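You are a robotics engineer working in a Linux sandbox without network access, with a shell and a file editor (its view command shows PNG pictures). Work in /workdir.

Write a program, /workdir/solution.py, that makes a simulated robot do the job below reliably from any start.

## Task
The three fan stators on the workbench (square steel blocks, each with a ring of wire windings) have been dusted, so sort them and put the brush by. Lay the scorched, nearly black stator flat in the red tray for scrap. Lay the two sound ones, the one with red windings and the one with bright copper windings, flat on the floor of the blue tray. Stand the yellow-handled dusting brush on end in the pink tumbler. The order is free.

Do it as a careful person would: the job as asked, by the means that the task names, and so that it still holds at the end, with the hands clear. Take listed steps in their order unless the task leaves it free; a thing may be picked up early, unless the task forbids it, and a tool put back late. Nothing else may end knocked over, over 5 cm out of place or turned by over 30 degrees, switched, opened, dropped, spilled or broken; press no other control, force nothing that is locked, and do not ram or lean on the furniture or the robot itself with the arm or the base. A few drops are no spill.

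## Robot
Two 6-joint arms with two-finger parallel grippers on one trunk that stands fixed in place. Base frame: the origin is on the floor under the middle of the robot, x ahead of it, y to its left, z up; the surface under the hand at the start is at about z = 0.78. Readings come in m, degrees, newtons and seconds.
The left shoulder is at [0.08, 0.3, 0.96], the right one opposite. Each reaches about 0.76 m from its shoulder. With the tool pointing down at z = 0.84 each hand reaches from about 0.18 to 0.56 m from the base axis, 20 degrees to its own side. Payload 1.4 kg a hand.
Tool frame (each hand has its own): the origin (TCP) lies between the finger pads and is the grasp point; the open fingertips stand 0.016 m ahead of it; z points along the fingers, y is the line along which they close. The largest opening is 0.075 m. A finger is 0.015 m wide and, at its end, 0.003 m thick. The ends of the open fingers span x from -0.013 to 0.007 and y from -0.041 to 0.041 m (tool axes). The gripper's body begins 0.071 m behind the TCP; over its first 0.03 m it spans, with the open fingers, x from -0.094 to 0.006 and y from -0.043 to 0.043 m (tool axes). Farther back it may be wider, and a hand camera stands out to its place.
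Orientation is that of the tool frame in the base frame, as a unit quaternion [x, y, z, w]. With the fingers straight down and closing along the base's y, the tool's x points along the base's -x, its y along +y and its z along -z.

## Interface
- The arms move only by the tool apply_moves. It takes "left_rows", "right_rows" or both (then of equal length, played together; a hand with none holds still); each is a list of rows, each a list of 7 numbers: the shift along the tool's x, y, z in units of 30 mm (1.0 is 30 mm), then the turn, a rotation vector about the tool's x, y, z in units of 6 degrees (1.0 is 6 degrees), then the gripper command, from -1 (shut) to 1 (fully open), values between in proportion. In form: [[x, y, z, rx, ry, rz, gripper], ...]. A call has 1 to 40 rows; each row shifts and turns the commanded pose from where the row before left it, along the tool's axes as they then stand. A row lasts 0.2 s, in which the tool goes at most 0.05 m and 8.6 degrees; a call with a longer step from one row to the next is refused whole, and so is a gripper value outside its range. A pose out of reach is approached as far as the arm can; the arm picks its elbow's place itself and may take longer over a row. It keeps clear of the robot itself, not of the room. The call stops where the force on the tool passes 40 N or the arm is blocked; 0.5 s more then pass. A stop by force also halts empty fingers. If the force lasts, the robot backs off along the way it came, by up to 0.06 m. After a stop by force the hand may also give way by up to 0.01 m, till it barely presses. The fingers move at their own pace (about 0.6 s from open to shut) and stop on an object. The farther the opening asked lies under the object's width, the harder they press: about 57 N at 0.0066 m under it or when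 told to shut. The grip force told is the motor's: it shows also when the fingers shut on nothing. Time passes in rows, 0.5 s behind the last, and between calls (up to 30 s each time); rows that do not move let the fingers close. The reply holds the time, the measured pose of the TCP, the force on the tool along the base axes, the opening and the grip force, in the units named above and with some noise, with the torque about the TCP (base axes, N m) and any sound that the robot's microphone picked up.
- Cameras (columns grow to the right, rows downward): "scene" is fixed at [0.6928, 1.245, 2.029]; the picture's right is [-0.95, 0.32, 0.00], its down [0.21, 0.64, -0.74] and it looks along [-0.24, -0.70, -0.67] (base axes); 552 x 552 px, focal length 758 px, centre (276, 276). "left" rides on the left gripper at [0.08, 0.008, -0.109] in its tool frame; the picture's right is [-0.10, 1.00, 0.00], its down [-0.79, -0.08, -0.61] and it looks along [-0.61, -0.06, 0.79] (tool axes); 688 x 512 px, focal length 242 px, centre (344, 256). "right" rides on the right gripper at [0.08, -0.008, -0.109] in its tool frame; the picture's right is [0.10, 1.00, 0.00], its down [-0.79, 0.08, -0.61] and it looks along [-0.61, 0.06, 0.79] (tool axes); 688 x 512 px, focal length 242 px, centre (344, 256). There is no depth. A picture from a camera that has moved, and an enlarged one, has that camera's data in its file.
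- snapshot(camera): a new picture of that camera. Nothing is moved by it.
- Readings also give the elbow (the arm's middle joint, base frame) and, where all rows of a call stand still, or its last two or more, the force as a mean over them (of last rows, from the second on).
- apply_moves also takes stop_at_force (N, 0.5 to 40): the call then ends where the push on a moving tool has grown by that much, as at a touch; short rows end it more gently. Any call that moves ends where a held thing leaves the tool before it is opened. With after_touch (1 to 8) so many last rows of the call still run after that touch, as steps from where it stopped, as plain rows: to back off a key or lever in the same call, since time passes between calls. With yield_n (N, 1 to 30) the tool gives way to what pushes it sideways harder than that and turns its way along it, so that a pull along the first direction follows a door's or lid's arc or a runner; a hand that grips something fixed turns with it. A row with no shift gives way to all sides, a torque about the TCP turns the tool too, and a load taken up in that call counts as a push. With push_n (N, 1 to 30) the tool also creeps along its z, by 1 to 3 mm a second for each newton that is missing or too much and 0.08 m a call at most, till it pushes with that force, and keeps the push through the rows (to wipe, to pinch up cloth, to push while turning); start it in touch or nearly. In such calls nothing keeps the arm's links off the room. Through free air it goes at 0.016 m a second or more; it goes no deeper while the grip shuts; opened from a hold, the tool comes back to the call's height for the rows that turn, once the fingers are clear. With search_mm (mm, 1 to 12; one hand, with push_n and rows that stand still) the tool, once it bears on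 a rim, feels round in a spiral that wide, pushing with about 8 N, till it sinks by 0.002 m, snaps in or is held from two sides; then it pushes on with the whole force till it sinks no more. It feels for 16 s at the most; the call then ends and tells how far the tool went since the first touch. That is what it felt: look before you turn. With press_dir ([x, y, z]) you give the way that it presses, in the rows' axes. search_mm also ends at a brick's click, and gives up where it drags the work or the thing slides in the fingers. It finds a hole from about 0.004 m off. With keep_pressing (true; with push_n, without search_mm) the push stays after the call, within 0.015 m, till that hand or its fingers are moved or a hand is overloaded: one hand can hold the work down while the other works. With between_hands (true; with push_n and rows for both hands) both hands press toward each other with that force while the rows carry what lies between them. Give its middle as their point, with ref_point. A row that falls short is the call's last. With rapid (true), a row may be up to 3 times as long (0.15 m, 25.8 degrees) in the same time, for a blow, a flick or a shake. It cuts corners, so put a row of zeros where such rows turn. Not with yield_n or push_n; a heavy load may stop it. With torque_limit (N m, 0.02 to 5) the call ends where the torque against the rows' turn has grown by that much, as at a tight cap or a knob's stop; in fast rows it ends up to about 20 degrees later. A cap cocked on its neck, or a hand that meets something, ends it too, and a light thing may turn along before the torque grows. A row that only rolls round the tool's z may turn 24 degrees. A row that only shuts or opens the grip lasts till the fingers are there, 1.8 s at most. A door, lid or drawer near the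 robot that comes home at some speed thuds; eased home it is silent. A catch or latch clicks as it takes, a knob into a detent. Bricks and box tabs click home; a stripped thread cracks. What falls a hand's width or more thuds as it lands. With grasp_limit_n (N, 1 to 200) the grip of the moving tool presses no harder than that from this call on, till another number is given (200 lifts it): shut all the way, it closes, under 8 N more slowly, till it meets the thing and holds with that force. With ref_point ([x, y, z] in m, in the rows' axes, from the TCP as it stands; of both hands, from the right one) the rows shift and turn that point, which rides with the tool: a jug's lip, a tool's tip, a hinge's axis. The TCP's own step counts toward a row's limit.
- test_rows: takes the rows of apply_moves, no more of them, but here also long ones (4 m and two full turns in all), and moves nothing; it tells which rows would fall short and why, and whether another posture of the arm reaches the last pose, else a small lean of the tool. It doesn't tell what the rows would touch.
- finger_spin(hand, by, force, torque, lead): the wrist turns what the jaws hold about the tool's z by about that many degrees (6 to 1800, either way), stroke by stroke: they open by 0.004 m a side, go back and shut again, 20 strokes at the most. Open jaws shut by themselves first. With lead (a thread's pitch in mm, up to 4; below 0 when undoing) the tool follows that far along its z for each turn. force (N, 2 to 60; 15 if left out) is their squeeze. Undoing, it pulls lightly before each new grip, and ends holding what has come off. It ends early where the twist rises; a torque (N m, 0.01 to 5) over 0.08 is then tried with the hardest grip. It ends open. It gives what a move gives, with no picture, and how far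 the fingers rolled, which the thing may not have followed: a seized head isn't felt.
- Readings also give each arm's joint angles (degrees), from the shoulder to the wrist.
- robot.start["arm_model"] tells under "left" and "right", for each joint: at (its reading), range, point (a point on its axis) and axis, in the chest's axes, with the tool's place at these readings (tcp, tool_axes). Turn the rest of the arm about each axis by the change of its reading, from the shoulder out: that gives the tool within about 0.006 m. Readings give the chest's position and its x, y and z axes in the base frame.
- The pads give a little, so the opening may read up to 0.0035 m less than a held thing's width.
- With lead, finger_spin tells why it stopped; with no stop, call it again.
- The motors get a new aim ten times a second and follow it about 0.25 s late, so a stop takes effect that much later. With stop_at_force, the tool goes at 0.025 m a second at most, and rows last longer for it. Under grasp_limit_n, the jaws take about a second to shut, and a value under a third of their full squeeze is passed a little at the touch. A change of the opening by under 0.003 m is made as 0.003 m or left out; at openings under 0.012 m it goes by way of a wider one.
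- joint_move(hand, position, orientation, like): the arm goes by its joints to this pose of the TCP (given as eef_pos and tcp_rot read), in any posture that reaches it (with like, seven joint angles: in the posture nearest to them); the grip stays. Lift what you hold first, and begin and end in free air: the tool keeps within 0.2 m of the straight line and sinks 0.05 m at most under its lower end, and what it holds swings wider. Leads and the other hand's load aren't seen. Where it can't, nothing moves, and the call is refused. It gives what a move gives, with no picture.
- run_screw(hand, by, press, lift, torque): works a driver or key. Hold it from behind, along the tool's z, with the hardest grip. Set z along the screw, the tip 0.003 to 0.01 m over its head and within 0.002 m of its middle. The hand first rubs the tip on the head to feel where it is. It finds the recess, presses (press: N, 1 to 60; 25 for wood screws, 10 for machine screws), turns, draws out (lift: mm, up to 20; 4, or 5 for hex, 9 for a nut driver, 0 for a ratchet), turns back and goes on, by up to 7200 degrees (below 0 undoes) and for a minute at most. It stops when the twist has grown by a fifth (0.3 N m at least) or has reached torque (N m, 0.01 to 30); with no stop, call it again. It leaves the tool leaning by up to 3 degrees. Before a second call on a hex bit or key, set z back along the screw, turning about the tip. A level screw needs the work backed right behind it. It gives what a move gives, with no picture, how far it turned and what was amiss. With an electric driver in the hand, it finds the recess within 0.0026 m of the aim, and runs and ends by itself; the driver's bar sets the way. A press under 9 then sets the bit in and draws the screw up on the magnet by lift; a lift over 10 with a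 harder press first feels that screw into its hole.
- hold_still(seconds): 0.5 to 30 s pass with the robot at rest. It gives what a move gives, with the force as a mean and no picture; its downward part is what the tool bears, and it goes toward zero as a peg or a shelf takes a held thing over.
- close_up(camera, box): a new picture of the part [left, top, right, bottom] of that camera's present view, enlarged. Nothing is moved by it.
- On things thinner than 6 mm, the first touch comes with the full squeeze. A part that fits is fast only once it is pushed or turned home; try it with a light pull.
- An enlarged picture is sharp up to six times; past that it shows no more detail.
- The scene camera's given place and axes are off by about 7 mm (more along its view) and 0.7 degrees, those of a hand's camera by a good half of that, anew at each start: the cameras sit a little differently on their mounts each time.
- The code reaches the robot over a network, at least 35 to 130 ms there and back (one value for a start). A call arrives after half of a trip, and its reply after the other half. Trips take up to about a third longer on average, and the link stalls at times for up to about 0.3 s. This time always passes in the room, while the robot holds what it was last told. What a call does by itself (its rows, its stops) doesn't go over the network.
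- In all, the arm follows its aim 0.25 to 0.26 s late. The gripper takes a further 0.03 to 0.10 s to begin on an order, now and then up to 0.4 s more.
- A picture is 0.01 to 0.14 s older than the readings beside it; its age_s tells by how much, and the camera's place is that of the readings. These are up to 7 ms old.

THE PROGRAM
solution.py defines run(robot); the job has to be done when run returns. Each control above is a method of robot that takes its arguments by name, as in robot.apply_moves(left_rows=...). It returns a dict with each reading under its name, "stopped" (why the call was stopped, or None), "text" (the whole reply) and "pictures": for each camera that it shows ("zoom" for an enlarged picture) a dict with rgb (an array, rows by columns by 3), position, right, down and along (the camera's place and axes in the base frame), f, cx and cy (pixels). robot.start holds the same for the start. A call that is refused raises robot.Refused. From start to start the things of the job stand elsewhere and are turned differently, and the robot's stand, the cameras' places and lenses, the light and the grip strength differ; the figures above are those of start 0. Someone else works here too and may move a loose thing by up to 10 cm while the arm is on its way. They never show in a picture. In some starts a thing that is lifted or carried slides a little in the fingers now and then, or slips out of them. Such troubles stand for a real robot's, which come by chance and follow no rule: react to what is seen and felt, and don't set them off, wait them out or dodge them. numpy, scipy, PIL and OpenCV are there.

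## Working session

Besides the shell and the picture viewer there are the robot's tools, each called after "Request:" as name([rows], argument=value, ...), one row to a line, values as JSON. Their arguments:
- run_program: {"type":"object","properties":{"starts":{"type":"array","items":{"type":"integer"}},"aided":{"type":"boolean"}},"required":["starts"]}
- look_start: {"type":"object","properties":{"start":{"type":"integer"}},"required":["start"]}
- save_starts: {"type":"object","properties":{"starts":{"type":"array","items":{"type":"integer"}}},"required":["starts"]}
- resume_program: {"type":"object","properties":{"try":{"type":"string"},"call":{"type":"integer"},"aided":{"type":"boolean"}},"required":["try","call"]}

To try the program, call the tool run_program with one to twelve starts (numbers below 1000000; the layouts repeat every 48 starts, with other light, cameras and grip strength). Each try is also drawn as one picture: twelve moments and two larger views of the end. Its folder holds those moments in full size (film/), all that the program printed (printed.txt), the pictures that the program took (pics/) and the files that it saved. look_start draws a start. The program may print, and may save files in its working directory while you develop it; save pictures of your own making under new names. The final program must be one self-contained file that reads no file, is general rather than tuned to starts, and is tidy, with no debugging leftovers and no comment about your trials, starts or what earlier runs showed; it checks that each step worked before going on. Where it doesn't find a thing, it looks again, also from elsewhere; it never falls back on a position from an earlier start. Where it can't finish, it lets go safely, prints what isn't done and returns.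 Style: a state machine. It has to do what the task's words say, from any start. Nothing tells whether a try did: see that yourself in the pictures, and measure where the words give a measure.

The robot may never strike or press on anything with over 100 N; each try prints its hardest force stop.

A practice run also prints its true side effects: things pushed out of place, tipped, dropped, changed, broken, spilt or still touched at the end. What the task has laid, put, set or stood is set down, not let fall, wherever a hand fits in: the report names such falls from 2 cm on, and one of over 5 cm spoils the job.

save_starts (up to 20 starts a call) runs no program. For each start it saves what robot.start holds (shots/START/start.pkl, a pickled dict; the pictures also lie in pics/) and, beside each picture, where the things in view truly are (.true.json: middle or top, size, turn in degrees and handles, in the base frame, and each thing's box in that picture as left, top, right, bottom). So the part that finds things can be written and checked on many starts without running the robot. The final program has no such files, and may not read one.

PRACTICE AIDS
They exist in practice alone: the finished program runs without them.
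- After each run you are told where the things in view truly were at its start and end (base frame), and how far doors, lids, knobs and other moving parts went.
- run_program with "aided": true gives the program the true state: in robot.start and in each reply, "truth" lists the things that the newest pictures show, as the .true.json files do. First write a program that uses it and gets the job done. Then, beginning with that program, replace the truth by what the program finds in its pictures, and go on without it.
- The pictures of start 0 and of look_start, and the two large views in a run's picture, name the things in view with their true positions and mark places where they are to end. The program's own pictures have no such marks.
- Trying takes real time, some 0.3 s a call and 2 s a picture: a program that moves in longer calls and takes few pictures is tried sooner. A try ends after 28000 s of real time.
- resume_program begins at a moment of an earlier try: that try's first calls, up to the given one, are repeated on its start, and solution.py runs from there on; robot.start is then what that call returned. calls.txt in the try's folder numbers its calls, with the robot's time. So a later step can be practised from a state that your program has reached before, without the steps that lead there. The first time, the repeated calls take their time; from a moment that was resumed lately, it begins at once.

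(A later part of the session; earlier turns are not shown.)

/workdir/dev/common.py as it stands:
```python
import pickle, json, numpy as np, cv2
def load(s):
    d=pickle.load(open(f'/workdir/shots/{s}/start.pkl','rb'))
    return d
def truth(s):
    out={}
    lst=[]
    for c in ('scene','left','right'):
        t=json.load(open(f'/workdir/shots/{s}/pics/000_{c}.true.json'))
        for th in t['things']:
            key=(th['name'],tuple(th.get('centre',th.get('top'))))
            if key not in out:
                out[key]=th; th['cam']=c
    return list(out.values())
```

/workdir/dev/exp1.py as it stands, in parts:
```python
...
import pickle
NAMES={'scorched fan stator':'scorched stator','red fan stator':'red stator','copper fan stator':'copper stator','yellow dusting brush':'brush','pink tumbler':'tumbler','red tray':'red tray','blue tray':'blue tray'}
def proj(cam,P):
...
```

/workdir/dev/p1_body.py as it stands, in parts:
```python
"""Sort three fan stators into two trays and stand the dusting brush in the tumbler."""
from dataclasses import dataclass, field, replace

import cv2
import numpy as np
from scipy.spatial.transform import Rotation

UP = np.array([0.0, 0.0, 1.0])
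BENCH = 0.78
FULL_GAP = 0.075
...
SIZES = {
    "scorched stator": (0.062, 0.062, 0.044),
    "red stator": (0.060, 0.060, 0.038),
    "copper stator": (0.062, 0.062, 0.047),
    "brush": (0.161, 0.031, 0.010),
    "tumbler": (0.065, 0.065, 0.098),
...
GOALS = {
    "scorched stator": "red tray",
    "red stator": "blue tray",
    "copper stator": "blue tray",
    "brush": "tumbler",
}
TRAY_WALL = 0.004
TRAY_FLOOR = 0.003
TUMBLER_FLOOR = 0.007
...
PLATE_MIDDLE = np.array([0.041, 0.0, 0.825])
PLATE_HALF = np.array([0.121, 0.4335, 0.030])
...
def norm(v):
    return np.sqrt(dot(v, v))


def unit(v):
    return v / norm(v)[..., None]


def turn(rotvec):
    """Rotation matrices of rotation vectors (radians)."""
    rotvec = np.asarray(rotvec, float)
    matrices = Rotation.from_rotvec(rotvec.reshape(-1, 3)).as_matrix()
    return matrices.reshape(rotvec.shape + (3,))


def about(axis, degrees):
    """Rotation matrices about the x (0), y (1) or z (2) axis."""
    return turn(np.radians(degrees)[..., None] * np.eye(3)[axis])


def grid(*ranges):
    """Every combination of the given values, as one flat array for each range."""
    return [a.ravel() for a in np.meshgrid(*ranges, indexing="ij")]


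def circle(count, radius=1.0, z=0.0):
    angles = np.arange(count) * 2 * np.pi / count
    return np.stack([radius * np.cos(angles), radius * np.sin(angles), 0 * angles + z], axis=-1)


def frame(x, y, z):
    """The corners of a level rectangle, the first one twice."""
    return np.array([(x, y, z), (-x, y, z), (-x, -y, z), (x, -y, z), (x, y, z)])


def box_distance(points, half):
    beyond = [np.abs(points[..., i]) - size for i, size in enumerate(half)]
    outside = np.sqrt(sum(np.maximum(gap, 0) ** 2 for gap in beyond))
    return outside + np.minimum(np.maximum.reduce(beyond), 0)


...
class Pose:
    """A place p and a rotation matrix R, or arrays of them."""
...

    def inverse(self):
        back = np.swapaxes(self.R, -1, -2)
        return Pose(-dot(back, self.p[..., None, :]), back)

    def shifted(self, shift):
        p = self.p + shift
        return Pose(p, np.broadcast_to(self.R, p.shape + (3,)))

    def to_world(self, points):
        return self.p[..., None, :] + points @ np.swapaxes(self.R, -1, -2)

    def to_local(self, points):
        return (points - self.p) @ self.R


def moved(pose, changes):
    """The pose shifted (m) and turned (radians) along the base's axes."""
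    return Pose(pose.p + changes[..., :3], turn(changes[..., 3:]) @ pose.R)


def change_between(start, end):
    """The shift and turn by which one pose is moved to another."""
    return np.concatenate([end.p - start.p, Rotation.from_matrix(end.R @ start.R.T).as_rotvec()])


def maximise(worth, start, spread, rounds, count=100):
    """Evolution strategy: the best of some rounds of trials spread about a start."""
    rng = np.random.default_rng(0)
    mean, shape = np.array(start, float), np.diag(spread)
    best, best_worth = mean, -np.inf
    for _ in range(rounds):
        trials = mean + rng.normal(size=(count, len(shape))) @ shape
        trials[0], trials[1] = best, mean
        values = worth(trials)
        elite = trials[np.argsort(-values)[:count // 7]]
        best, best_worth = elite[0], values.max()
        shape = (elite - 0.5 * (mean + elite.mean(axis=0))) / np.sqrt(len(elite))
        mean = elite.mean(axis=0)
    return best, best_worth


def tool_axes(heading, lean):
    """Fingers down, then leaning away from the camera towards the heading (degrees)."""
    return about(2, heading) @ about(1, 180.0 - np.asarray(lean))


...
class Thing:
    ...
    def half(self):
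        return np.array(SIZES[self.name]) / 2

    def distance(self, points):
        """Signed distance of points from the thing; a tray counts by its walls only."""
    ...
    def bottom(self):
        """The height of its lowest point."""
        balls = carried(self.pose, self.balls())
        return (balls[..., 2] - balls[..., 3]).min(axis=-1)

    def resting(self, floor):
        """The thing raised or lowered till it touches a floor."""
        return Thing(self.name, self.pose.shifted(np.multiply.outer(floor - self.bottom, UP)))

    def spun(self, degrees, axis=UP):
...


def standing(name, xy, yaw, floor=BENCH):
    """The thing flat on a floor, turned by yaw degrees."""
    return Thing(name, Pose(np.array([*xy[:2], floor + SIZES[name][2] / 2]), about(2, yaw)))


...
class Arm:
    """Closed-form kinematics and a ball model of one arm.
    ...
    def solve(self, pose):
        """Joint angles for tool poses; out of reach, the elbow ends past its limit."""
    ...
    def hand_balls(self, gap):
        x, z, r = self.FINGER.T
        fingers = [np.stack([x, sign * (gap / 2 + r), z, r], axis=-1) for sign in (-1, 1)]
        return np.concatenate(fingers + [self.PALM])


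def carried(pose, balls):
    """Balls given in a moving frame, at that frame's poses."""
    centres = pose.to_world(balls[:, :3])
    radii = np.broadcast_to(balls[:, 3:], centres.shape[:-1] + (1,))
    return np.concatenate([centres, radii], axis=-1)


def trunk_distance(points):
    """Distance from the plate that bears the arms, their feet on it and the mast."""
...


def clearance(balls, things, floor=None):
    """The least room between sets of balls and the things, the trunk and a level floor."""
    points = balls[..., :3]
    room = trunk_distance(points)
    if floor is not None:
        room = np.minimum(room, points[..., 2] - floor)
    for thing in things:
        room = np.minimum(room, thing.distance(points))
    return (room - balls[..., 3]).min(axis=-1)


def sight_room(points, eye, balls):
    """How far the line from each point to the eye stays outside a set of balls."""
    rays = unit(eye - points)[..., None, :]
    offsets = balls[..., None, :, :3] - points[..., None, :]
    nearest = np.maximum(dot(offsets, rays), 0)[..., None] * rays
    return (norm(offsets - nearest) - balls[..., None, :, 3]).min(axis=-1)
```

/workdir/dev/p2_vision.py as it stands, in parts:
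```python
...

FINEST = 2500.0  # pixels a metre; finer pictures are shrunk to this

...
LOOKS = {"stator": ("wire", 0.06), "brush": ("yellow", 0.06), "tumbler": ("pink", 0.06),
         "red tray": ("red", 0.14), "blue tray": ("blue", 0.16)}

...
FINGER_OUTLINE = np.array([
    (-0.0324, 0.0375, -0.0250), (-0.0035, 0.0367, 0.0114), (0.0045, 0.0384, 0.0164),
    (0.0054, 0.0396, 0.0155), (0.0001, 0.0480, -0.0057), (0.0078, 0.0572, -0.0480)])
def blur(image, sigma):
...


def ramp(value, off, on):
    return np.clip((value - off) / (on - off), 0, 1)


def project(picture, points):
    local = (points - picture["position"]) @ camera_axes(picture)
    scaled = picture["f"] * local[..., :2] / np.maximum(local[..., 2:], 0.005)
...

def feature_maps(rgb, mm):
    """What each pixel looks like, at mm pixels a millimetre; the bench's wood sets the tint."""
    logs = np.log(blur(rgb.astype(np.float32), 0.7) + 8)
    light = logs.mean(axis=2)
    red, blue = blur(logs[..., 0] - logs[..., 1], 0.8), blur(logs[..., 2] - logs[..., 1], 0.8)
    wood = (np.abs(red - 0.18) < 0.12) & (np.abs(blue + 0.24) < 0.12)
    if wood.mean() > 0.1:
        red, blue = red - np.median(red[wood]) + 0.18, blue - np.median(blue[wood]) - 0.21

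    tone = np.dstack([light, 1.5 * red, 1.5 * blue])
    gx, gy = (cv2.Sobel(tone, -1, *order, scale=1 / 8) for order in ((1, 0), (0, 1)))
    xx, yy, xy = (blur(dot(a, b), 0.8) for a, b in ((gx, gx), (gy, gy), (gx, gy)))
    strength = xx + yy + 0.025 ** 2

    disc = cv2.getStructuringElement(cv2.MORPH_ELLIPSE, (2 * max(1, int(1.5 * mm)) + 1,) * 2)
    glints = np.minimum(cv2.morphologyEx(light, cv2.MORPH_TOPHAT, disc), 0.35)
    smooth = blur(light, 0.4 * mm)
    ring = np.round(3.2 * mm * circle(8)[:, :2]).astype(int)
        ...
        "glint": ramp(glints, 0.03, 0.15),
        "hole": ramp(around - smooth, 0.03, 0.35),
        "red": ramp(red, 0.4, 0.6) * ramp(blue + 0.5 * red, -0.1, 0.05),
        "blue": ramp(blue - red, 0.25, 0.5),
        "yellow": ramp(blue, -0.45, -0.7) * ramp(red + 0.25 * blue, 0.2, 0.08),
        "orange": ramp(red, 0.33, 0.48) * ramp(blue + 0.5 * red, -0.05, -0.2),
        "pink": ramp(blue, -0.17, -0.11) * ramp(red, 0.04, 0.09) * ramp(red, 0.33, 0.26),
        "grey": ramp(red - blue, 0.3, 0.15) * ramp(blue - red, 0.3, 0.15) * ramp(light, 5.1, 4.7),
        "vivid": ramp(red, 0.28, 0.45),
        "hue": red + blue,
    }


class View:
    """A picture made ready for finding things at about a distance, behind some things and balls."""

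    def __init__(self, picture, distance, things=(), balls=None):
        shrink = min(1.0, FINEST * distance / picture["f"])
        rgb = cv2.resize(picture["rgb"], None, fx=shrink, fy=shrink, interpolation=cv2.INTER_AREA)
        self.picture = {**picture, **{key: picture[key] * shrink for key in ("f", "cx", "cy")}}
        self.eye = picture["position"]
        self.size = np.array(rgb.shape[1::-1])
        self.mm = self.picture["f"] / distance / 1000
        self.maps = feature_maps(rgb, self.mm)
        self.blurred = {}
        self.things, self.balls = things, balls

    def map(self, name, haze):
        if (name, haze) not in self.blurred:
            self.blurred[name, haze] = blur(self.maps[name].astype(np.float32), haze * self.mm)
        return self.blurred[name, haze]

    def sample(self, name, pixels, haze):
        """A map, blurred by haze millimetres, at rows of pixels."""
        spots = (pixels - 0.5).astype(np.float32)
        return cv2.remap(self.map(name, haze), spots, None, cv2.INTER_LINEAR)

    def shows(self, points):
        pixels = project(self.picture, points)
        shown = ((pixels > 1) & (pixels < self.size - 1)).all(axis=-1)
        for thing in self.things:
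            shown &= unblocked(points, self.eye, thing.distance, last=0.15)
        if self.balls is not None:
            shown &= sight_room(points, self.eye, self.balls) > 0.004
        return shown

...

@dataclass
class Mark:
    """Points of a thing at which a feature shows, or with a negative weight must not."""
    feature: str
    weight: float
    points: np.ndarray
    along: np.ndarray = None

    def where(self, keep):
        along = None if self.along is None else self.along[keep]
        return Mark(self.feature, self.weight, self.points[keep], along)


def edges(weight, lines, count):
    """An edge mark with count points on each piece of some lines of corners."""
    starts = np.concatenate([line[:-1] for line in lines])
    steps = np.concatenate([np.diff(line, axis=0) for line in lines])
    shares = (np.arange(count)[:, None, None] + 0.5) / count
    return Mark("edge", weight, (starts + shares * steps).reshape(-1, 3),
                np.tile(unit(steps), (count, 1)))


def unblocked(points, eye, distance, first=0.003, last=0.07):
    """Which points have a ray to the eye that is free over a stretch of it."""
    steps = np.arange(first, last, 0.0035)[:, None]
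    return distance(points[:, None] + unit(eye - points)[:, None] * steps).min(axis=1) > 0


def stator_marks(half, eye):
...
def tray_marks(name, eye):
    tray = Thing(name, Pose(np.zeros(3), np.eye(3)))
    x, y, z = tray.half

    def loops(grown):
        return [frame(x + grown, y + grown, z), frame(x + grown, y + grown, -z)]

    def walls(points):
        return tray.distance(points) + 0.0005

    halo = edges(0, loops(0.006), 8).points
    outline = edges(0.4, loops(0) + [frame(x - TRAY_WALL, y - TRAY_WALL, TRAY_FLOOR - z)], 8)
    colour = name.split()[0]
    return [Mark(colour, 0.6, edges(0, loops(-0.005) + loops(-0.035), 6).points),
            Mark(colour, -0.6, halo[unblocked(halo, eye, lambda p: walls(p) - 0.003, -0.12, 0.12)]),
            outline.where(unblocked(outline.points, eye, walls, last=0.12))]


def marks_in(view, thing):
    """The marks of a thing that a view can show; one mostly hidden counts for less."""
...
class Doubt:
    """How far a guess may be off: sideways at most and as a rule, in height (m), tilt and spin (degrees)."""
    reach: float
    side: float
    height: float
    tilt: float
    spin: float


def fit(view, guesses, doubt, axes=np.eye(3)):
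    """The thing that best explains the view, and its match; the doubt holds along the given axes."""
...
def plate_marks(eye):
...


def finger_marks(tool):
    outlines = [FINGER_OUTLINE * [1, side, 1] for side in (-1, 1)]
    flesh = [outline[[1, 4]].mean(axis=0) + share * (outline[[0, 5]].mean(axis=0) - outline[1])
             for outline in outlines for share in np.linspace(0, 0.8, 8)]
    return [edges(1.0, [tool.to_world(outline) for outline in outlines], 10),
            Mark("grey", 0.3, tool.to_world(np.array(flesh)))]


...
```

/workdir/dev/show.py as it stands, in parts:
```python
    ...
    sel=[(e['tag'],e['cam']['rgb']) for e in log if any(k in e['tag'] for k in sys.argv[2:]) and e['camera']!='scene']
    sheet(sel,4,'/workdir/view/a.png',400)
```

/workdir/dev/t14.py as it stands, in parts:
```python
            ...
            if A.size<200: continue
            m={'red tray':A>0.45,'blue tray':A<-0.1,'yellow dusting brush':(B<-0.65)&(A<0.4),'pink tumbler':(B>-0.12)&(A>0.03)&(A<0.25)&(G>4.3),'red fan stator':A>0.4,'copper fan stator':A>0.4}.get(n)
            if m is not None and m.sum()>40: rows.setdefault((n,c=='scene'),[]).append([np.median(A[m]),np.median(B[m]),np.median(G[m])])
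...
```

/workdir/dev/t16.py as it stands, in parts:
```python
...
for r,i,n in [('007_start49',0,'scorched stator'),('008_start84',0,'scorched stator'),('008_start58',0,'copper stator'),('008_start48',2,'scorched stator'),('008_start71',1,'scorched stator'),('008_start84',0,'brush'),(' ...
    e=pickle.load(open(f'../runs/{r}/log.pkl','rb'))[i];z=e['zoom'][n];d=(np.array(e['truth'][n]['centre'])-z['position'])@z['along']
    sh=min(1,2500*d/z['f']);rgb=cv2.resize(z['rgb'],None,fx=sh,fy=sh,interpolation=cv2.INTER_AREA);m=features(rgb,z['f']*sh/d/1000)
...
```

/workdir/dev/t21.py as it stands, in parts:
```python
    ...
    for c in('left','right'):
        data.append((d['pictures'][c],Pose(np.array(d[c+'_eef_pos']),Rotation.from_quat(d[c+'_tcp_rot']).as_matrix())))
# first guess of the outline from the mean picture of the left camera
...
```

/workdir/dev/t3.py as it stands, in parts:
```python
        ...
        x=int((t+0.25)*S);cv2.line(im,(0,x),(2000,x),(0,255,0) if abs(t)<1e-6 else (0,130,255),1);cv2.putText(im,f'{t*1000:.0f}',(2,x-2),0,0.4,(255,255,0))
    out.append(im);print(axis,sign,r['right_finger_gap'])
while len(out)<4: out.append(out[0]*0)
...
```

```bash
cd /workdir/dev; python3 - <<'E'
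s=open('p1_body.py').read()
s=s.replace('''from dataclasses import dataclass, field, replace

import cv2
import numpy as np
from scipy.spatial.transform import Rotation
''','''from collections import Counter
from dataclasses import dataclass, replace
from enum import Enum, auto

import cv2
import numpy as np
from scipy.optimize import linear_sum_assignment
from scipy.spatial.transform import Rotation, Slerp
''')
s=s.replace('''TRAY_WALL = 0.004
''','''STATORS = [name for name in GOALS if name.endswith("stator")]
TRAY_WALL = 0.004
''')
s=s.replace('''def circle(count''','''def ramp(value, off, on):
    """0 at off, 1 at on, and no farther."""
    return np.clip((value - off) / (on - off), 0, 1)


def circle(count''')
s=s.replace('''    def inverse(self):''','''    @classmethod
    def turned(cls, R):
        return cls(np.zeros(R.shape[:-1]), R)

    def flat(self):
        return Pose(self.p.reshape(-1, 3), self.R.reshape(-1, 3, 3))

    def inverse(self):''')
s=s.replace('''def moved(pose, changes):''','''ORIGIN = Pose.turned(np.eye(3))


def moved(pose, changes):''')
s=s.replace('''def maximise(''','''def within(change, metres, degrees):
    return norm(change[:3]) < metres and norm(change[3:]) < np.radians(degrees)


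def maximise(''')
s=s.replace('''        return np.concatenate(fingers + [self.PALM])
''','''        return np.concatenate(fingers + [self.PALM])

    def balls(self, q, gap):
        """Balls for the fingers, then the palm, the camera and the arm, in the base frame."""
        tool, links = self.links(q)
        return np.concatenate([carried(tool, self.hand_balls(gap)), links], axis=-2)
''')
i=s.index('def clearance(');j=s.index('def sight_room(')
s=s[:i]+'''def lowest(balls):
    return (balls[..., 2] - balls[..., 3]).min(axis=-1)


def clearance(balls, things):
    """The least room between sets of balls and the trunk or the things; the tumbler gets extra."""
    points = balls[..., :3]
    room = trunk_distance(points)
    for thing in things:
        room = np.minimum(room, thing.distance(points) - 0.007 * (thing.kind == "tumbler"))
    return (room - balls[..., 3]).min(axis=-1)


'''+s[j:]
s=s.replace('''        balls = carried(self.pose, self.balls())
        return (balls[..., 2] - balls[..., 3]).min(axis=-1)
''','''        return lowest(carried(self.pose, self.balls())) if self.name in GOALS else (
            self.pose.p[..., 2] - self.half[2])
''')
s=s.replace('''    def resting(self, floor):
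        """The thing raised or lowered till it touches a floor."""
        return Thing(self.name, self.pose.shifted(np.multiply.outer(floor - self.bottom, UP)))
''','''    def resting(self, floor, way=UP):
        """The thing slid along a way till it touches a floor."""
        shift = np.multiply.outer(floor - self.bottom, way / way[2])
        return Thing(self.name, self.pose.shifted(shift))

    def holds(self, thing):
        """Whether this tray or tumbler has the thing in it as the job asks."""
        if self.kind == "tumbler":
            axis = thing.pose.R[:, 0]
            foot = thing.pose.p - axis * np.sign(axis[2]) * thing.half[0]
            return abs(axis[2]) > 0.8 and self.distance(foot) < 0.003
        inside = box_distance(self.pose.to_local(thing.pose.p), self.half[:2] - 0.028) < 0
        return inside and abs(thing.pose.R[2, 2]) > 0.99
''')
s=s.replace('''def standing(name, xy, yaw, floor=BENCH):
    """The thing flat on a floor, turned by yaw degrees."""
    return Thing(name, Pose(np.array([*xy[:2], floor + SIZES[name][2] / 2]), about(2, yaw)))
''','''def floor_at(point, things):
    """The height of the bench, or of a tray's floor, under a point."""
    in_tray = any(thing.kind == "tray" and box_distance(thing.pose.to_local(point), thing.half[:2]) < 0
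                  for thing in things)
    return BENCH + TRAY_FLOOR * in_tray
''')
open('p1_body.py','w').write(s)

s=open('p2_vision.py').read()
def cut(s,a,b,new=''):
    i=s.index(a);j=s.index(b,i) if b else len(s);return s[:i]+new+s[j:]
s=cut(s,'def ramp(','def feature_maps(','''@dataclass
class Picture:
    rgb: np.ndarray
    pose: Pose
    focal: float
    centre: np.ndarray

    @classmethod
    def read(cls, data):
        axes = np.stack([data["right"], data["down"], data["along"]], axis=-1)
        pose = Pose(np.array(data["position"]), Rotation.from_matrix(axes).as_matrix())
        return cls(data["rgb"], pose, data["f"], np.array([data["cx"], data["cy"]]))

    @property
    def size(self):
        return np.array(self.rgb.shape[1::-1])

    def project(self, points):
        local = self.pose.to_local(points)
        return self.centre + self.focal * local[..., :2] / np.maximum(local[..., 2:], 0.005)

    def shrunk(self, scale):
        rgb = cv2.resize(self.rgb, None, fx=scale, fy=scale, interpolation=cv2.INTER_AREA)
        return Picture(rgb, self.pose, self.focal * scale, self.centre * scale)


''')
s=s.replace('''    wood = (np.abs(red - 0.18) < 0.12) & (np.abs(blue + 0.24) < 0.12)
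    if wood.mean() > 0.1:
        red, blue = red - np.median(red[wood]) + 0.18, blue - np.median(blue[wood]) - 0.21
''','''    wood = (np.abs(red - 0.18) < 0.12) & (np.abs(blue + 0.24) < 0.12)
    if wood.mean() > 0.1:
        red, blue = red - np.median(red[wood]) + 0.18, blue - np.median(blue[wood]) - 0.21
    usual_light = np.median(light[wood] if wood.mean() > 0.1 else light)
''')
s=s.replace('''        "vivid": ramp(red, 0.28, 0.45),
''','''        "wood": ramp(np.hypot(red - 0.18, blue + 0.22), 0.13, 0.08),
        "glow": light - usual_light + 1.6 * red - 1.3 * blue,
''')
s=cut(s,'class View:','    def map(','''class View:
    """A picture made ready for finding things at about a distance from its camera.

    Solids (distance functions) and balls are what may stand in the way.
    """

    def __init__(self, picture, distance, solids=(), balls=None):
        self.picture = picture.shrunk(min(1.0, FINEST * distance / picture.focal))
        self.eye = picture.pose.p
        self.mm = self.picture.focal / distance / 1000
        self.maps = feature_maps(self.picture.rgb, self.mm)
        self.blurred = {}
        self.solids, self.balls = solids, balls

''')
s=s.replace('project(self.picture, ','self.picture.project(').replace('self.size - 1','self.picture.size - 1')
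s=s.replace('''        for thing in self.things:
            shown &= unblocked(points, self.eye, thing.distance, last=0.15)
''','''        for solid in self.solids:
            shown &= unblocked(points, self.eye, solid, last=0.15)
''')
s=s.replace('''    steps = np.arange(first, last, 0.0035)[:, None]
    return distance(points[:, None] + unit(eye - points)[:, None] * steps).min(axis=1) > 0
''','''    steps = np.minimum(np.arange(first, last, 0.0035), norm(eye - points)[:, None])[..., None]
    return distance(points[:, None] + unit(eye - points)[:, None] * steps).min(axis=1) > 0
''')
s=s.replace("Thing(name, Pose(np.zeros(3), np.eye(3)))","Thing(name, ORIGIN)")
s=s.replace('''    """How far a guess may be off: sideways at most and as a rule, in height (m), tilt and spin (degrees)."""
''','''    """How far a guess may be off: sideways at most, and as a rule in place (m) and turn (degrees)."""
''')
s=cut(s,'def finger_marks(',None,'''def finger_marks(tool, gap):
    finger = FINGER_OUTLINE + [0, (gap - FULL_GAP) / 2, 0]
    flesh = finger[[1, 4]].mean(axis=0) + np.outer(np.linspace(0, 0.8, 8),
                                                   finger[[0, 5]].mean(axis=0) - finger[1])
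    sides = ([1, -1, 1], [1, 1, 1])
    return [edges(1.0, [tool.to_world(finger * side) for side in sides], 10),
            Mark("grey", 0.3, tool.to_world(np.concatenate([flesh * side for side in sides])))]


def mount_error(picture, marks, shift, degrees):
    """How a camera really sits in its stated axes, judged by marks on the robot, and the match."""
    view = View(picture, norm(marks[0].points.mean(axis=0) - picture.pose.p))
    marks = [mark.where(view.shows(mark.points)) for mark in marks]
    if not all(len(mark.points) for mark in marks):
        return ORIGIN, 0.0
    likely = np.repeat([shift, np.radians(degrees)], 3)

    def worth(changes, pixels):
        seeming = picture.pose @ moved(ORIGIN, changes).inverse() @ picture.pose.inverse()
        return view.match(marks, seeming, pixels / view.mm) - 0.003 * norm(changes / likely) ** 2

    change, match = np.zeros(6), 0.0
    for pixels, widening in ((3.0, 1.5), (1.0, 0.5), (0.4, 0.2)):
        change, match = maximise(lambda c: worth(c, pixels), change, likely * widening, 6, 300)
    return moved(ORIGIN, change), match


def spots(view, name, count):
    """The places over the bench that look most like a thing from afar, best first."""
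    feature, width = LOOKS["stator" if name in STATORS else name]
    x, y = np.meshgrid(np.arange(-0.15, 0.9, 0.01), np.arange(-0.7, 0.7, 0.01))
    points = np.stack([x, y, 0 * x + BENCH + 0.9 * SIZES[name][2]], axis=-1)
    look = view.sample(feature, view.picture.project(points), 4.0)
    peaks = blur(look, width / 0.04) - blur(look, width / 0.015)
    peaks[box_distance(points - PLATE_MIDDLE, PLATE_HALF[:2]) < 0] = 0
    found = []
    while len(found) < count and peaks.max() > 0.03:
        found.append(points.reshape(-1, 3)[peaks.argmax()])
        peaks[norm(points - found[-1]) < 0.8 * width] = 0
    return found


def winding_colour(view, stator):
    """How brightly a stator's windings glow beside the bench, and how red they are."""
    windings = stator_marks(stator.half, stator.pose.to_local(view.eye))[0]
    points = stator.pose.to_world(windings.points)
    pixels = view.picture.project(points[view.shows(points) | ~view.shows(points).any()])[None]
    return np.array([np.median(view.sample(name, pixels, 1.0)) for name in ("glow", "hue")])
''')
open('p2_vision.py','w').write(s)
E
cat > p3_survey.py <<'E'
from p2_vision import *
#--

# ---------------------------------------------------------------- cameras

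# The least match with which a thing counts as seen.
SEEN = {"stator": 0.42, "brush": 0.45, "tumbler": 0.45, "tray": 0.45}

# Glow and hue of each stator's windings, and how much these vary.
WINDING_COLOURS = {"scorched stator": (0.2, 0.15), "red stator": (1.0, 0.26),
                   "copper stator": (1.0, 0.11)}
WINDING_SPREAD = np.array([0.2, 0.06])


class Camera:
    """The scene camera, or one on a hand, with its stated place put right."""

    def __init__(self, robot, name, hand=None):
        self.robot, self.name, self.hand = robot, name, hand
        self.whole = Picture.read(robot.start["pictures"][name])
        self.seat = hand.stated.inverse() @ self.whole.pose if hand else self.whole.pose
        self.error, self.trust = ORIGIN, 0.0

    @property
    def pose(self):
        return (self.hand.pose if self.hand else ORIGIN) @ self.seat @ self.error

    def snapshot(self):
        return Picture.read(self.robot.snapshot(camera=self.name)["pictures"][self.name])

    def put_right(self, picture):
        belief = self.hand.pose @ self.hand.stated.inverse() if self.hand else ORIGIN
        return replace(picture, pose=belief @ picture.pose @ self.error)

    def calibrate(self):
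        """Find the camera's true seat from the empty fingers or the trunk, until that is sure."""
        if self.trust > (0.9 if self.hand else 0.4):
            return
        picture = self.snapshot()
        if self.hand:
            marks = finger_marks(self.hand.stated, self.hand.gap)
            error, match = mount_error(picture, marks, 0.004, 0.3)
        else:
            error, match = mount_error(picture, plate_marks(picture.pose.p), 0.007, 0.5)
        if match > max(self.trust, 0.3):
            self.error, self.trust = error, match

    def overview(self):
        picture = self.put_right(self.snapshot())
        return View(picture, 1.25 * (picture.pose.p[2] - BENCH))

    def view(self, thing, margin, others=(), balls=None):
        """An enlarged view of a thing and a margin round it; None if that is out of the picture."""
        whole = replace(self.whole, pose=self.pose)
        radius = norm(thing.half[:2]) + margin
        outline = [circle(12, radius, z) for z in (-radius / 2, radius / 2)]
        pixels = whole.project(thing.pose.p + np.concatenate(outline))
        low = np.clip(pixels.min(axis=0), 0, whole.size).astype(int)
        high = np.clip(pixels.max(axis=0), 0, whole.size).astype(int)
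        if (high - low).min() < 12:
            return None
        if (high - low).max() > 0.75 * whole.size.max():
            picture = self.snapshot()
        else:
            reply = self.robot.close_up(camera=self.name, box=[*low.tolist(), *high.tolist()])
            picture = Picture.read(reply["pictures"]["zoom"])
        if self.hand:
            balls = carried(self.hand.pose, self.hand.arm.hand_balls(self.hand.gap)[:-3])
        solids = [trunk_distance] + [other.distance for other in others
                                     if norm(other.pose.p - thing.pose.p) < 0.25]
        return View(self.put_right(picture), norm(thing.pose.p - whole.pose.p), solids, balls)


def levelled(thing, pivot):
    """The thing turned about a pivot till the one of its axes that is most upright is quite so."""
    axis = thing.pose.R[:, np.abs(thing.pose.R[2]).argmax()]
    if abs(axis[2]) < 0.98:
        return thing
    righting = turn(np.cross(axis * np.sign(axis[2]), UP))
    return Thing(thing.name, Pose(pivot + righting @ (thing.pose.p - pivot), righting @ thing.pose.R))


class Survey:
    """What one camera makes out of the job's things from where it is."""

    def __init__(self, camera, known):
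        self.camera, self.known = camera, known
        self.overview = camera.overview()
        self.found = {}
        for name in ("tumbler", "red tray", "blue tray"):
            self.keep(*self.best_lying(name))
        self.find_stators()
        self.find_brush()

    def keep(self, thing, match):
        if thing and match > SEEN[thing.kind]:
            self.found[thing.name] = thing

    def others(self, name):
        """The things that may hide this one."""
        return [thing for thing in self.found.values() if thing.name != name]

    def fit_resting(self, view, name, spot, turns, reach, tilt=0.0):
        """The best fit of a thing that rests on the bench or in a tray, in one of some turns."""
        ray, hand = spot - view.eye, self.camera.hand
        middle = Thing(name, Pose(spot, np.eye(3))).resting(BENCH, ray if "tray" not in name else UP)
        floor = floor_at(spot, self.others(name)) if name in GOALS else BENCH
        guesses = [Thing(name, Pose(middle.pose.p, R)).resting(floor, ray) for R in turns]
        doubt = Doubt(reach, 1.0, 0.008 if hand or tilt else 0.0, max(tilt, 4.0 * bool(hand)), 90.0)
        thing, match = fit(view, guesses, doubt)
        thing = levelled(thing, hand.pose.p if hand else thing.pose.p)
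        return thing.resting(floor, thing.pose.p - view.eye), match

    def best_lying(self, name):
        reach = 0.09 if "tray" in name else 0.06
        span = {"tumbler": 1, "red tray": 90, "blue tray": 180, "brush": 360}[name]
        best = None, 0.0
        for spot in spots(self.overview, name, 3):
            view = self.camera.view(Thing(name, Pose(spot, np.eye(3))), reach * 0.6, self.others(name))
            if view and best[1] < 0.7:
                found = self.fit_resting(view, name, spot, about(2, np.arange(0, span, 15.0)), reach)
                best = max(best, found, key=lambda result: result[1])
            if best[1] >= 0.7:
                break
        return best

    def find_stators(self):
        """Stators lying flat first; if some lack, ones on edge or leaning; then who is who."""
        places = spots(self.overview, STATORS[0], 9)
        known = [self.known[name].pose.p for name in STATORS if name in self.known]
        places.sort(key=lambda spot: not any(norm(spot - p) < 0.045 for p in known))
        spin, tilt = grid(np.arange(0, 360, 20.0), [30.0, 60.0, 90.0])
        lying, leaning = about(2, np.arange(0, 90, 15.0)), about(2, spin) @ about(0, tilt)
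        views, sure, unsure = {}, [], []
        for turns, doubt in ((lying, 0.0), (leaning, 12.0)):
            for i, spot in enumerate(places):
                if len(sure) == len(STATORS) or any(norm(spot - s.pose.p) < 0.05 for s, *_ in sure):
                    continue
                if i not in views:
                    guess = Thing(STATORS[0], Pose(spot, np.eye(3)))
                    views[i] = self.camera.view(guess, 0.035, self.others(guess.name))
                if views[i]:
                    fits = [self.fit_resting(views[i], name, spot, turns, 0.036, doubt)
                            for name in ("red stator", "copper stator")]
                    stator, match = max(fits, key=lambda result: result[1])
                    match -= 0.004 * doubt
                    if not any(norm(stator.pose.p - s.pose.p) < 0.04 for s, *_ in sure):
                        (sure if match > 0.55 else unsure).append((stator, match, views[i]))
        for stator, match, view in sorted(unsure, key=lambda result: -result[1]):
            apart = all(norm(stator.pose.p - s.pose.p) > 0.04 for s, *_ in sure)
            if apart and match > SEEN["stator"] and len(sure) < len(STATORS):
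                sure.append((stator, match, view))
        if sure:
            self.name_stators(sure)

    def name_stators(self, sightings):
        costs = np.zeros((len(sightings), len(STATORS)))
        for i, (stator, _, view) in enumerate(sightings):
            colour = winding_colour(view, stator)
            for j, name in enumerate(STATORS):
                stayed = name in self.known and norm(self.known[name].pose.p - stator.pose.p) < 0.03
                costs[i, j] = norm((colour - WINDING_COLOURS[name]) / WINDING_SPREAD) ** 2 - 8 * stayed
        for i, j in zip(*linear_sum_assignment(costs)):
            stator, _, view = sightings[i]
            tilt = 0.0 if abs(stator.pose.R[2, 2]) > 0.99 else 6.0
            self.found[STATORS[j]], _ = self.fit_resting(
                view, STATORS[j], stator.pose.p, stator.pose.R[None], 0.012, tilt)

    def find_brush(self):
        """Unless it is known to lie elsewhere, the brush is also looked for in the tumbler."""
        tumbler = self.found.get("tumbler", self.known.get("tumbler"))
        was_in = "brush" in self.known and abs(self.known["brush"].pose.R[2, 0]) > 0.8
        standing = None, 0.0
        if tumbler and self.known and (was_in or "brush" not in self.known):
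            standing = self.brush_in(tumbler)
        if was_in and standing[1] > SEEN["brush"]:
            self.keep(*standing)
        else:
            self.keep(*max(standing, self.best_lying("brush"), key=lambda result: result[1]))

    def brush_in(self, tumbler):
        way, lean, spin, end = grid(np.arange(0, 360, 60.0), [16.0], [0.0, 60.0, 120.0], [-90.0, 90.0])
        turns = about(2, way) @ about(1, lean) @ about(2, spin) @ about(1, end)
        guesses = [Thing("brush", Pose(tumbler.pose.p + 0.036 * R[:, 0] * np.sign(R[2, 0]), R))
                   for R in turns]
        view = self.camera.view(Thing("brush", tumbler.pose.shifted(0.06 * UP)), 0.02, [tumbler])
        if view is None:
            return None, 0.0
        brush, match = fit(view, guesses, Doubt(0.012, 0.008, 0.004, 8.0, 45.0))
        return brush, match if tumbler.holds(brush) else 0.0
E
cat > p4_hand.py <<'E'
from p3_survey import *
#--

# ---------------------------------------------------------------- moving

class Stopped(Exception):
    """A move ended early: by force, by a blocked arm or because the load was lost."""


class Hand:
    """One arm with its gripper and camera.

    The pose that the motors state is not quite the true one: error is the difference, as last
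    seen. The soft joints lag and sag: trim is how far the command leads for that.
    """
    TRIM_LOW = np.array([-0.02, -0.02, -0.012, -0.1, -0.1, -0.1])
    TRIM_HIGH = np.array([0.025, 0.025, 0.045, 0.1, 0.1, 0.1])

    def __init__(self, robot, name):
        self.robot, self.name = robot, name
        self.arm = Arm(1 if name == "left" else -1)
        self.reading = robot.start
        self.command = self.stated
        self.error, self.trim = np.zeros(6), np.zeros(6)
        self.opening = FULL_GAP
        self.held = None
        self.parked = False
        self.camera = Camera(robot, name, self)

    @property
    def stated(self):
        quaternion = self.reading[self.name + "_tcp_rot"]
        return Pose(np.array(self.reading[self.name + "_eef_pos"]),
                    Rotation.from_quat(quaternion).as_matrix())

    @property
    def pose(self):
        return moved(self.stated, self.error)

    @property
    def gap(self):
        return self.reading[self.name + "_finger_gap"]

    @property
    def load(self):
        """The held thing in the base frame; held itself is in the tool's."""
        return Thing(self.held.name, self.pose @ self.held.pose)

    def balls(self):
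        balls = self.arm.balls(self.arm.solve(self.stated), self.gap)
        return carried(self.pose @ self.stated.inverse(), balls)

    def play(self, rows):
        grip = 2 * self.opening / FULL_GAP - 1
        rows = [[*(float(value) for value in row), grip] for row in rows]
        for first in range(0, len(rows), 40):
            self.reading = self.robot.apply_moves(**{self.name + "_rows": rows[first:first + 40]})
            if self.reading["stopped"]:
                self.command, self.trim = self.stated, np.zeros(6)
                raise Stopped(self.reading["stopped"])

    def grip(self, opening):
        self.opening = opening
        self.play([np.zeros(6)])

    def follow(self, path, stride):
        """Lead the tool through some poses, easing in and out, by at most a stride a row."""
        self.parked = False
        aims = moved(moved(path, -self.error), self.trim)
        places = np.concatenate([self.command.p[None], aims.p])
        turns = Rotation.from_matrix(np.concatenate([self.command.R[None], aims.R]))
        spans = np.maximum(norm(np.diff(places, axis=0)) / stride,
                           (turns[:-1].inv() * turns[1:]).magnitude() / np.radians(8))
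        knots = np.concatenate([[0], np.cumsum(spans + 1e-6)])
        shares = np.linspace(0, 1, int(np.ceil(1.4 * knots[-1])) + 1)
        times = np.clip(shares - 0.4 * np.sin(2 * np.pi * shares) / (2 * np.pi), 0, 1) * knots[-1]
        poses = Pose(np.stack([np.interp(times, knots, axis) for axis in places.T], axis=-1),
                     Slerp(knots, turns)(times).as_matrix())
        steps = poses[:-1].inverse() @ poses[1:]
        self.command = poses[-1]
        self.play(np.hstack([steps.p / 0.03, np.degrees(Rotation.from_matrix(steps.R).as_rotvec()) / 6]))

    def go(self, pose, stride=0.02):
        self.follow(pose[None], stride)

    def settle(self, pose, tolerance, rounds=5):
        """Trim the command till the tool is at a pose; tells whether it came near."""
        for _ in range(rounds):
            lack = change_between(self.pose, pose)
            if within(lack, tolerance, 2.0):
                return True
            self.trim = np.clip(self.trim + lack, self.TRIM_LOW, self.TRIM_HIGH)
            self.go(pose)
        return within(change_between(self.pose, pose), tolerance + 0.003, 4.0)

    def reach(self, pose, tolerance, stride=0.02):
        self.go(pose, stride)
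        return self.settle(pose, tolerance)

    def travel(self, goal, things, floor=BENCH):
        """Go to a pose round the things: an empty hand keeps high, a load stays low."""
        self.error = np.zeros(6)
        if not self.held:
            self.trim = np.zeros(6)
        first, last = self.arm.solve(self.stated), self.arm.solve(goal)
        straight = np.linspace(first, last, 4)
        shares = np.linspace(0, 1, 8)[1:, None]
        weights = np.array([1, 1, 1, 0.6, 0.4, 0.3])

        def route(detours):
            both, apart = detours[:, :6], detours[:, 6:]
            nodes = straight + np.stack([0 * both, both + apart, both - apart, 0 * both], axis=1)
            nodes[:, 1:3] = np.clip(nodes[:, 1:3], self.arm.low + 0.05, self.arm.high - 0.05)
            legs = np.diff(nodes, axis=1)
            return (nodes[:, :-1, None] + legs[:, :, None] * shares).reshape(len(nodes), -1, 6), legs

        def worth(detours):
            q, legs = route(detours)
            balls = self.arm.balls(q, self.gap)
            if self.held:
                load = carried(self.arm.links(q)[0] @ self.held.pose, self.held.balls())
                balls = np.concatenate([balls, load], axis=-2)
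            height = lowest(balls) - floor
            cost = 12 * np.maximum(1 - np.minimum(clearance(balls, things), height - 0.01) / 0.035, 0) ** 2
            cost += 1.5 * ramp(height, 0.05, 0.2) if self.held else 1.5 * ramp(height, 0.13, 0.03)
            lengths = norm(legs * weights)
            along = np.repeat(lengths, len(shares), axis=1) + 0.1
            return -(cost * along).sum(axis=1) / len(shares) - (lengths + 0.5 * lengths ** 2).sum(axis=1)

        detour, _ = maximise(worth, np.zeros(12), np.repeat([0.25, 0.12], 6), 12, 70)
        self.follow(self.arm.links(route(detour[None])[0][0])[0], 0.035 if self.held else 0.048)

    def park(self, things, floor=BENCH):
        """Swing out to the side, clear of the scene camera's view and of the other arm."""
        if not self.parked:
            heading = 70.0 * self.arm.side
            place = self.arm.base + about(2, heading) @ [0.26, 0, 0.08]
            self.opening = FULL_GAP
            self.travel(Pose(place, tool_axes(heading, 25.0)), things, floor)
            if not within(change_between(self.stated, self.command), 0.015, 4.0):
                self.command = self.stated
            self.parked = True

    def sight(self, thing, others, doubt):
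        """Learn the hand's error from a look at a thing whose place is known.

        Gives the thing as seen, or None, and whether it was where it should be.
        """
        view = self.camera.view(thing, min(doubt.reach, 0.05), others)
        if view is None:
            return None, False
        seen, match = fit(view, [thing.spun(s * doubt.spin) for s in (-1, 1)], doubt)
        if match < SEEN[thing.kind]:
            return None, False
        error = change_between(self.stated, thing.pose @ seen.pose.inverse() @ self.pose)
        in_place = within(error, 0.032, 14.0)
        if in_place:
            self.error = error
        return seen, in_place

    def look_at_load(self):
        """See how the held thing sits now: it may have slid or swung between the fingers."""
        view = self.camera.view(self.load, 0.025)
        tool = self.pose
        axes = tool.R[:, [2, 0, 1]]
        for swings in ([-7, 7], np.arange(-60, 61, 12)) if view else ():
            poses = [tool @ Pose.turned(about(1, float(swing))) @ self.held.pose for swing in swings]
            seen, match = fit(view, [Thing(self.held.name, pose) for pose in poses],
                              Doubt(0.03, 0.005, 0.001, 1.5, 10.0), axes)
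            if match > SEEN[seen.kind]:
                self.held = Thing(seen.name, tool.inverse() @ seen.pose)
                return True
        return False
E
cat > p5_plan.py <<'E'
from p4_hand import *
#--

# ---------------------------------------------------------------- planning

OPENINGS = {"stator": FULL_GAP, "brush": 0.052}
HOVER = 0.07
DETOUR_COST = 1.5


def copies(thing):
    """The turns about its own axes that leave a thing's shape the same."""
    spin, flip = grid([0.0, 90.0, 180.0, 270.0] if thing.kind == "stator" else [0.0], [0.0, 180.0])
    return Pose.turned(about(2, spin) @ about(0, flip))


def grips_for(thing):
    """Tool poses in the thing's frame, and what speaks against each."""
    if thing.kind == "stator":
        lean, offset = grid(np.arange(-50, 61, 5.0), [0.0, 0.016])
        places = np.stack([-np.sign(lean) * offset, 0 * lean, 0 * lean + 0.004], axis=-1)
        return Pose(places, tool_axes(0 * lean, lean)), (lean / 45) ** 2 + 0.7 * (offset > 0)
    heading, lean, along = grid([0.0, 180.0], np.arange(-25, 41, 5.0), [-0.042, 0.036])
    axes = tool_axes(heading, lean)
    tips = np.stack([along, 0 * along, 0.006 * np.abs(np.sin(np.radians(lean))) - 0.005], axis=-1)
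    return Pose(tips - 0.016 * axes[..., 2], axes), (lean / 45) ** 2 + 3.0 * (along < 0)


@dataclass
class Site:
    """Poses in which a thing is taken up or set down, in a container or on the bench."""
    poses: Pose
    costs: np.ndarray
    container: Thing = None

    @property
    def rise(self):
        """How far over its pose a thing is clear of the container's walls."""
        return 2 * self.container.half[2] + 0.02 if self.container else HOVER


@dataclass
class Move:
    name: str
    hand: Hand
    pick: Pose
    grip: Pose
    site: Site
    cost: float


class Planner:
    """Chooses hand, grip and place for one thing."""

    def __init__(self, name, things, eye):
        self.name, self.things, self.eye = name, things, eye
        self.others = [thing for thing in things.values() if thing.name != name]
        self.model = Thing(name, ORIGIN)

    def goal_site(self):
        container = self.things[GOALS[self.name]]
        if container.kind == "tumbler":
            spin, end, lean = grid(np.arange(0, 360, 10.0), [-90.0, 90.0], [-8.0, 0.0, 8.0])
            turns = about(2, spin) @ about(1, end + lean)
            poses = Pose(container.pose.p + 0.0435 * turns[..., 0] * -np.sign(end)[:, None], turns)
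            return Site(poses, 0.6 * (lean != 0), container)
        spare = container.half[:2] - 0.046
        x, y, spin = grid(np.linspace(-1, 1, 9) * spare[0], np.linspace(-1, 1, 5) * spare[1],
                          np.arange(0, 90, 15.0))
        height = 0 * x + TRAY_FLOOR - container.half[2] + self.model.half[2]
        poses = container.pose @ Pose(np.stack([x, y, height], axis=-1), about(2, spin))
        room = clearance(carried(poses, self.model.balls()), self.others)
        costs = 3 * ramp(room, 0.03, 0) ** 2
        mates = [name for name in STATORS if name != self.name and GOALS[name] == container.name]
        if any(name not in self.things or not container.holds(self.things[name]) for name in mates):
            costs += 4 * ramp(np.abs(x), 0.04, 0.02)
        best = [i for i in np.argsort(costs)[:90] if room[i] > 0.007]
        return self.all_ways(poses[best], costs[best], container)

    def bench_site(self, overview):
        """Bare places on the bench, to change the grip or the hand at."""
        span = 90 if self.model.kind == "stator" else 360
        x, y, spin = grid(np.arange(0.28, 0.57, 0.04), np.arange(-0.24, 0.25, 0.04), np.arange(0, span, 30.0))
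        poses = Pose(np.stack([x, y, 0 * x + BENCH + self.model.half[2]], axis=-1), about(2, spin))
        balls = carried(poses, self.model.balls())
        ground = (balls[..., None, :3] * [1, 1, 0] + circle(4, 0.025, BENCH)).reshape(len(x), -1, 3)
        bare = overview.sample("wood", overview.picture.project(ground), 5.0).min(axis=1) > 0.6
        room = clearance(balls, self.others)
        good = np.flatnonzero(bare & (room > 0.02))
        good = good[::len(good) // 150 + 1]
        return self.all_ways(poses[good], ramp(room[good], 0.05, 0.02), None)

    def all_ways(self, poses, costs, container):
        alike = copies(self.model)
        return Site((poses[:, None] @ alike).flat(), np.repeat(costs, len(alike.p)), container)

    def table(self, arm, site, grips, ease=0.0):
        """The cost of each grip at each pose of a site; infinite where the hand can't be there."""
        tools = site.poses[:, None] @ grips
        low, high = arm.solve(tools), arm.solve(tools.shifted(site.rise * UP))
        slack = np.minimum(arm.slack(low), arm.slack(high))
        in_tumbler = bool(site.container) and site.container.kind == "tumbler"
        able = (slack > 4 - 4 * ease) & (tools.R[..., 2, 2] < (0.5 if in_tumbler else -0.3))
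        gap = OPENINGS[self.model.kind]
        balls = arm.balls(low[able], gap)
        bulky = np.ones(balls.shape[-2], bool)
        bulky[:2 * len(arm.FINGER)] = np.tile(arm.FINGER[:, 1] < -0.03, 2)
        height = lowest(balls[:, bulky]) - BENCH
        room = np.minimum(clearance(balls, self.others), height)
        cost = (1.5 * ramp(slack[able], 20, 0) ** 2 + 3 * ramp(room, 0.025, 0) ** 2
                + 0.5 * ramp(height, 0.04, 0.02))
        if in_tumbler:
            watched = site.container.pose.p + np.concatenate(
                [circle(4, 0.03, 0.05), np.outer([0.08, 0.11, 0.14], UP)])
            hidden = sight_room(watched, self.eye, arm.balls(high[able], 0.025)) < 0.008
            cost += 5 * hidden.mean(axis=-1)
        costs = np.full(able.shape, np.inf)
        costs[able] = np.where(room > 0.005 - 0.004 * ease, cost, np.inf)
        return costs + site.costs[:, None]

    def best_move(self, hands, overview, whim):
        """The cheapest move: to the goal, or with an overview to a stop on the bench on the way.

        whim adds chance to the costs, so that a grip that has failed is not simply repeated.
        """
        grips, against = grips_for(self.model)
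        start, goal = self.all_ways(self.things[self.name].pose[None], [0.0], None), self.goal_site()
        if not len(goal.costs):
            return None
        picks = [self.table(hand.arm, start, grips) + against for hand in hands]
        picks = [pick + whim(pick.shape) for pick in picks]
        puts = [self.table(hand.arm, goal, grips).min(axis=0) for hand in hands]
        site = goal
        if overview:
            site = self.bench_site(overview)
            if not len(site.costs):
                return None
            stops = [self.table(hand.arm, site, grips) for hand in hands]
            onward = np.min([stop + against + put for stop, put in zip(stops, puts)], axis=(0, 2))
            ways = len(start.costs)
            onward = np.repeat(onward.reshape(-1, ways).min(axis=1), ways) + DETOUR_COST
            site = replace(site, costs=site.costs + onward)
            puts = [(stop + onward[:, None]).min(axis=0) for stop in stops]
        totals = np.array([pick + put for pick, put in zip(picks, puts)])
        hand, way, grip = np.unravel_index(totals.argmin(), totals.shape)
        if np.isinf(totals.min()):
            return None
        return Move(self.name, hands[hand], start.poses[way], grips[grip], site, totals.min())

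    def best_place(self, hand, site, whim):
        """The pose at a site in which a hand best sets down what it holds, or None."""
        if not len(site.costs):
            return None
        grip = hand.held.pose.inverse()
        way = norm(hand.arm.solve(site.poses @ grip) - hand.arm.solve(hand.stated))
        costs = self.table(hand.arm, site, grip[None], ease=1.0)[:, 0] + 0.25 * way + whim(way.shape)
        return site.poses[costs.argmin()] if np.isfinite(costs.min()) else None
E
cat > vt.py <<'E'
import pickle,glob,time,sys
from p5_plan import *
NAMES={'scorched fan stator':'scorched stator','red fan stator':'red stator','copper fan stator':'copper stator','yellow dusting brush':'brush','pink tumbler':'tumbler','red tray':'red tray','blue tray':'blue tray'}
def logs(pat='../runs/00[78]*'):
    for r in sorted(glob.glob(pat)):
        try: yield r.split('/')[-1],pickle.load(open(r+'/log.pkl','rb'))
        except FileNotFoundError: pass
def as_thing(t): return Thing(NAMES[t['name']],Pose(np.array(t['centre'],float),about(2,float(t['yaw']))))
def yaw(th): return np.degrees(np.arctan2(th.pose.R[1,0],th.pose.R[0,0]))
def tilt(th): return np.degrees(np.arccos(np.clip(abs(th.pose.R[2,2]),-1,1)))
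def draw(view,th=None,marks=None,w=320,text=''):
    pic=view.picture;k=w/max(pic.size);im=cv2.resize(pic.rgb,None,fx=k,fy=k,interpolation=cv2.INTER_AREA)
    for m in (marks or marks_in(view,th)) if th else ():
        for u,v in pic.project(th.pose.to_world(m.points))*k:
            if abs(u)<1e4 and abs(v)<1e4 and m.weight>0: cv2.circle(im,(int(u*8-4),int(v*8-4)),24 if m.feature=='hole' else 5,(0,255,0) if m.feature in('edge','hole') else (0,255,255),1 if m.feature=='hole' else -1,cv2.LINE_AA,3)
    c=np.zeros((w,w,3),np.uint8);c[:im.shape[0],:im.shape[1]]=im[:w,:w];cv2.putText(c,text,(2,12),0,.42,(0,0,0),3);cv2.putText(c,text,(2,12),0,.42,(255,255,255));return c
def save(ims,cols,path='/workdir/view/a.png'):
    ims=list(ims)
    while len(ims)%cols: ims.append(ims[0]*0)
    cv2.imwrite(path,np.vstack([np.hstack(ims[i:i+cols]) for i in range(0,len(ims),cols)])[...,::-1])
E
cat > t25.py <<'E'
from vt import *
from common import *
C={}
for r,log in logs():
    for e in log:
        tag=e['tag'].split()[0]
        if tag not in('survey','look1','end'): continue
        for n,z in e['zoom'].items():
            if 'stator' not in n or e['truth'][n]['tilt']>5: continue
            z=Picture.read(z);T=as_thing(e['truth'][n]);v=View(z,norm(T.pose.p-z.pose.p))
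            th,s=fit(v,[T],Doubt(0.04,0.02,0,0,5) if e['camera']=='scene' else Doubt(0.03,0.01,0.007,3,5))
            C.setdefault((n,tag),[]).append([*winding_colour(v,th),s])
for k,v in sorted(C.items()): print(k,len(v),np.percentile(v,[0,50,100],axis=0).T.round(2).tolist())
E
python3 t25.py
```

```text
('copper stator', 'end') 6 [[0.62, 0.82, 1.07], [0.08, 0.08, 0.11], [0.42, 0.72, 0.77]]
('copper stator', 'look1') 7 [[0.52, 0.81, 0.9], [0.07, 0.09, 0.13], [0.64, 0.68, 0.73]]
('copper stator', 'survey') 7 [[0.72, 0.73, 0.8], [0.07, 0.08, 0.09], [0.68, 0.71, 0.76]]
('red stator', 'end') 5 [[0.91, 1.05, 1.15], [0.22, 0.23, 0.24], [0.55, 0.71, 0.75]]
('red stator', 'look1') 7 [[0.76, 0.87, 0.98], [0.24, 0.27, 0.29], [0.62, 0.68, 0.74]]
('red stator', 'survey') 7 [[0.76, 0.8, 0.83], [0.15, 0.23, 0.25], [0.34, 0.7, 0.74]]
('scorched stator', 'end') 6 [[0.14, 0.44, 0.88], [0.1, 0.14, 0.17], [0.54, 0.72, 0.75]]
('scorched stator', 'look1') 7 [[0.01, 0.08, 0.24], [0.09, 0.1, 0.12], [0.62, 0.65, 0.7]]
('scorched stator', 'survey') 7 [[0.03, 0.08, 0.13], [0.1, 0.11, 0.13], [0.66, 0.7, 0.74]]
```

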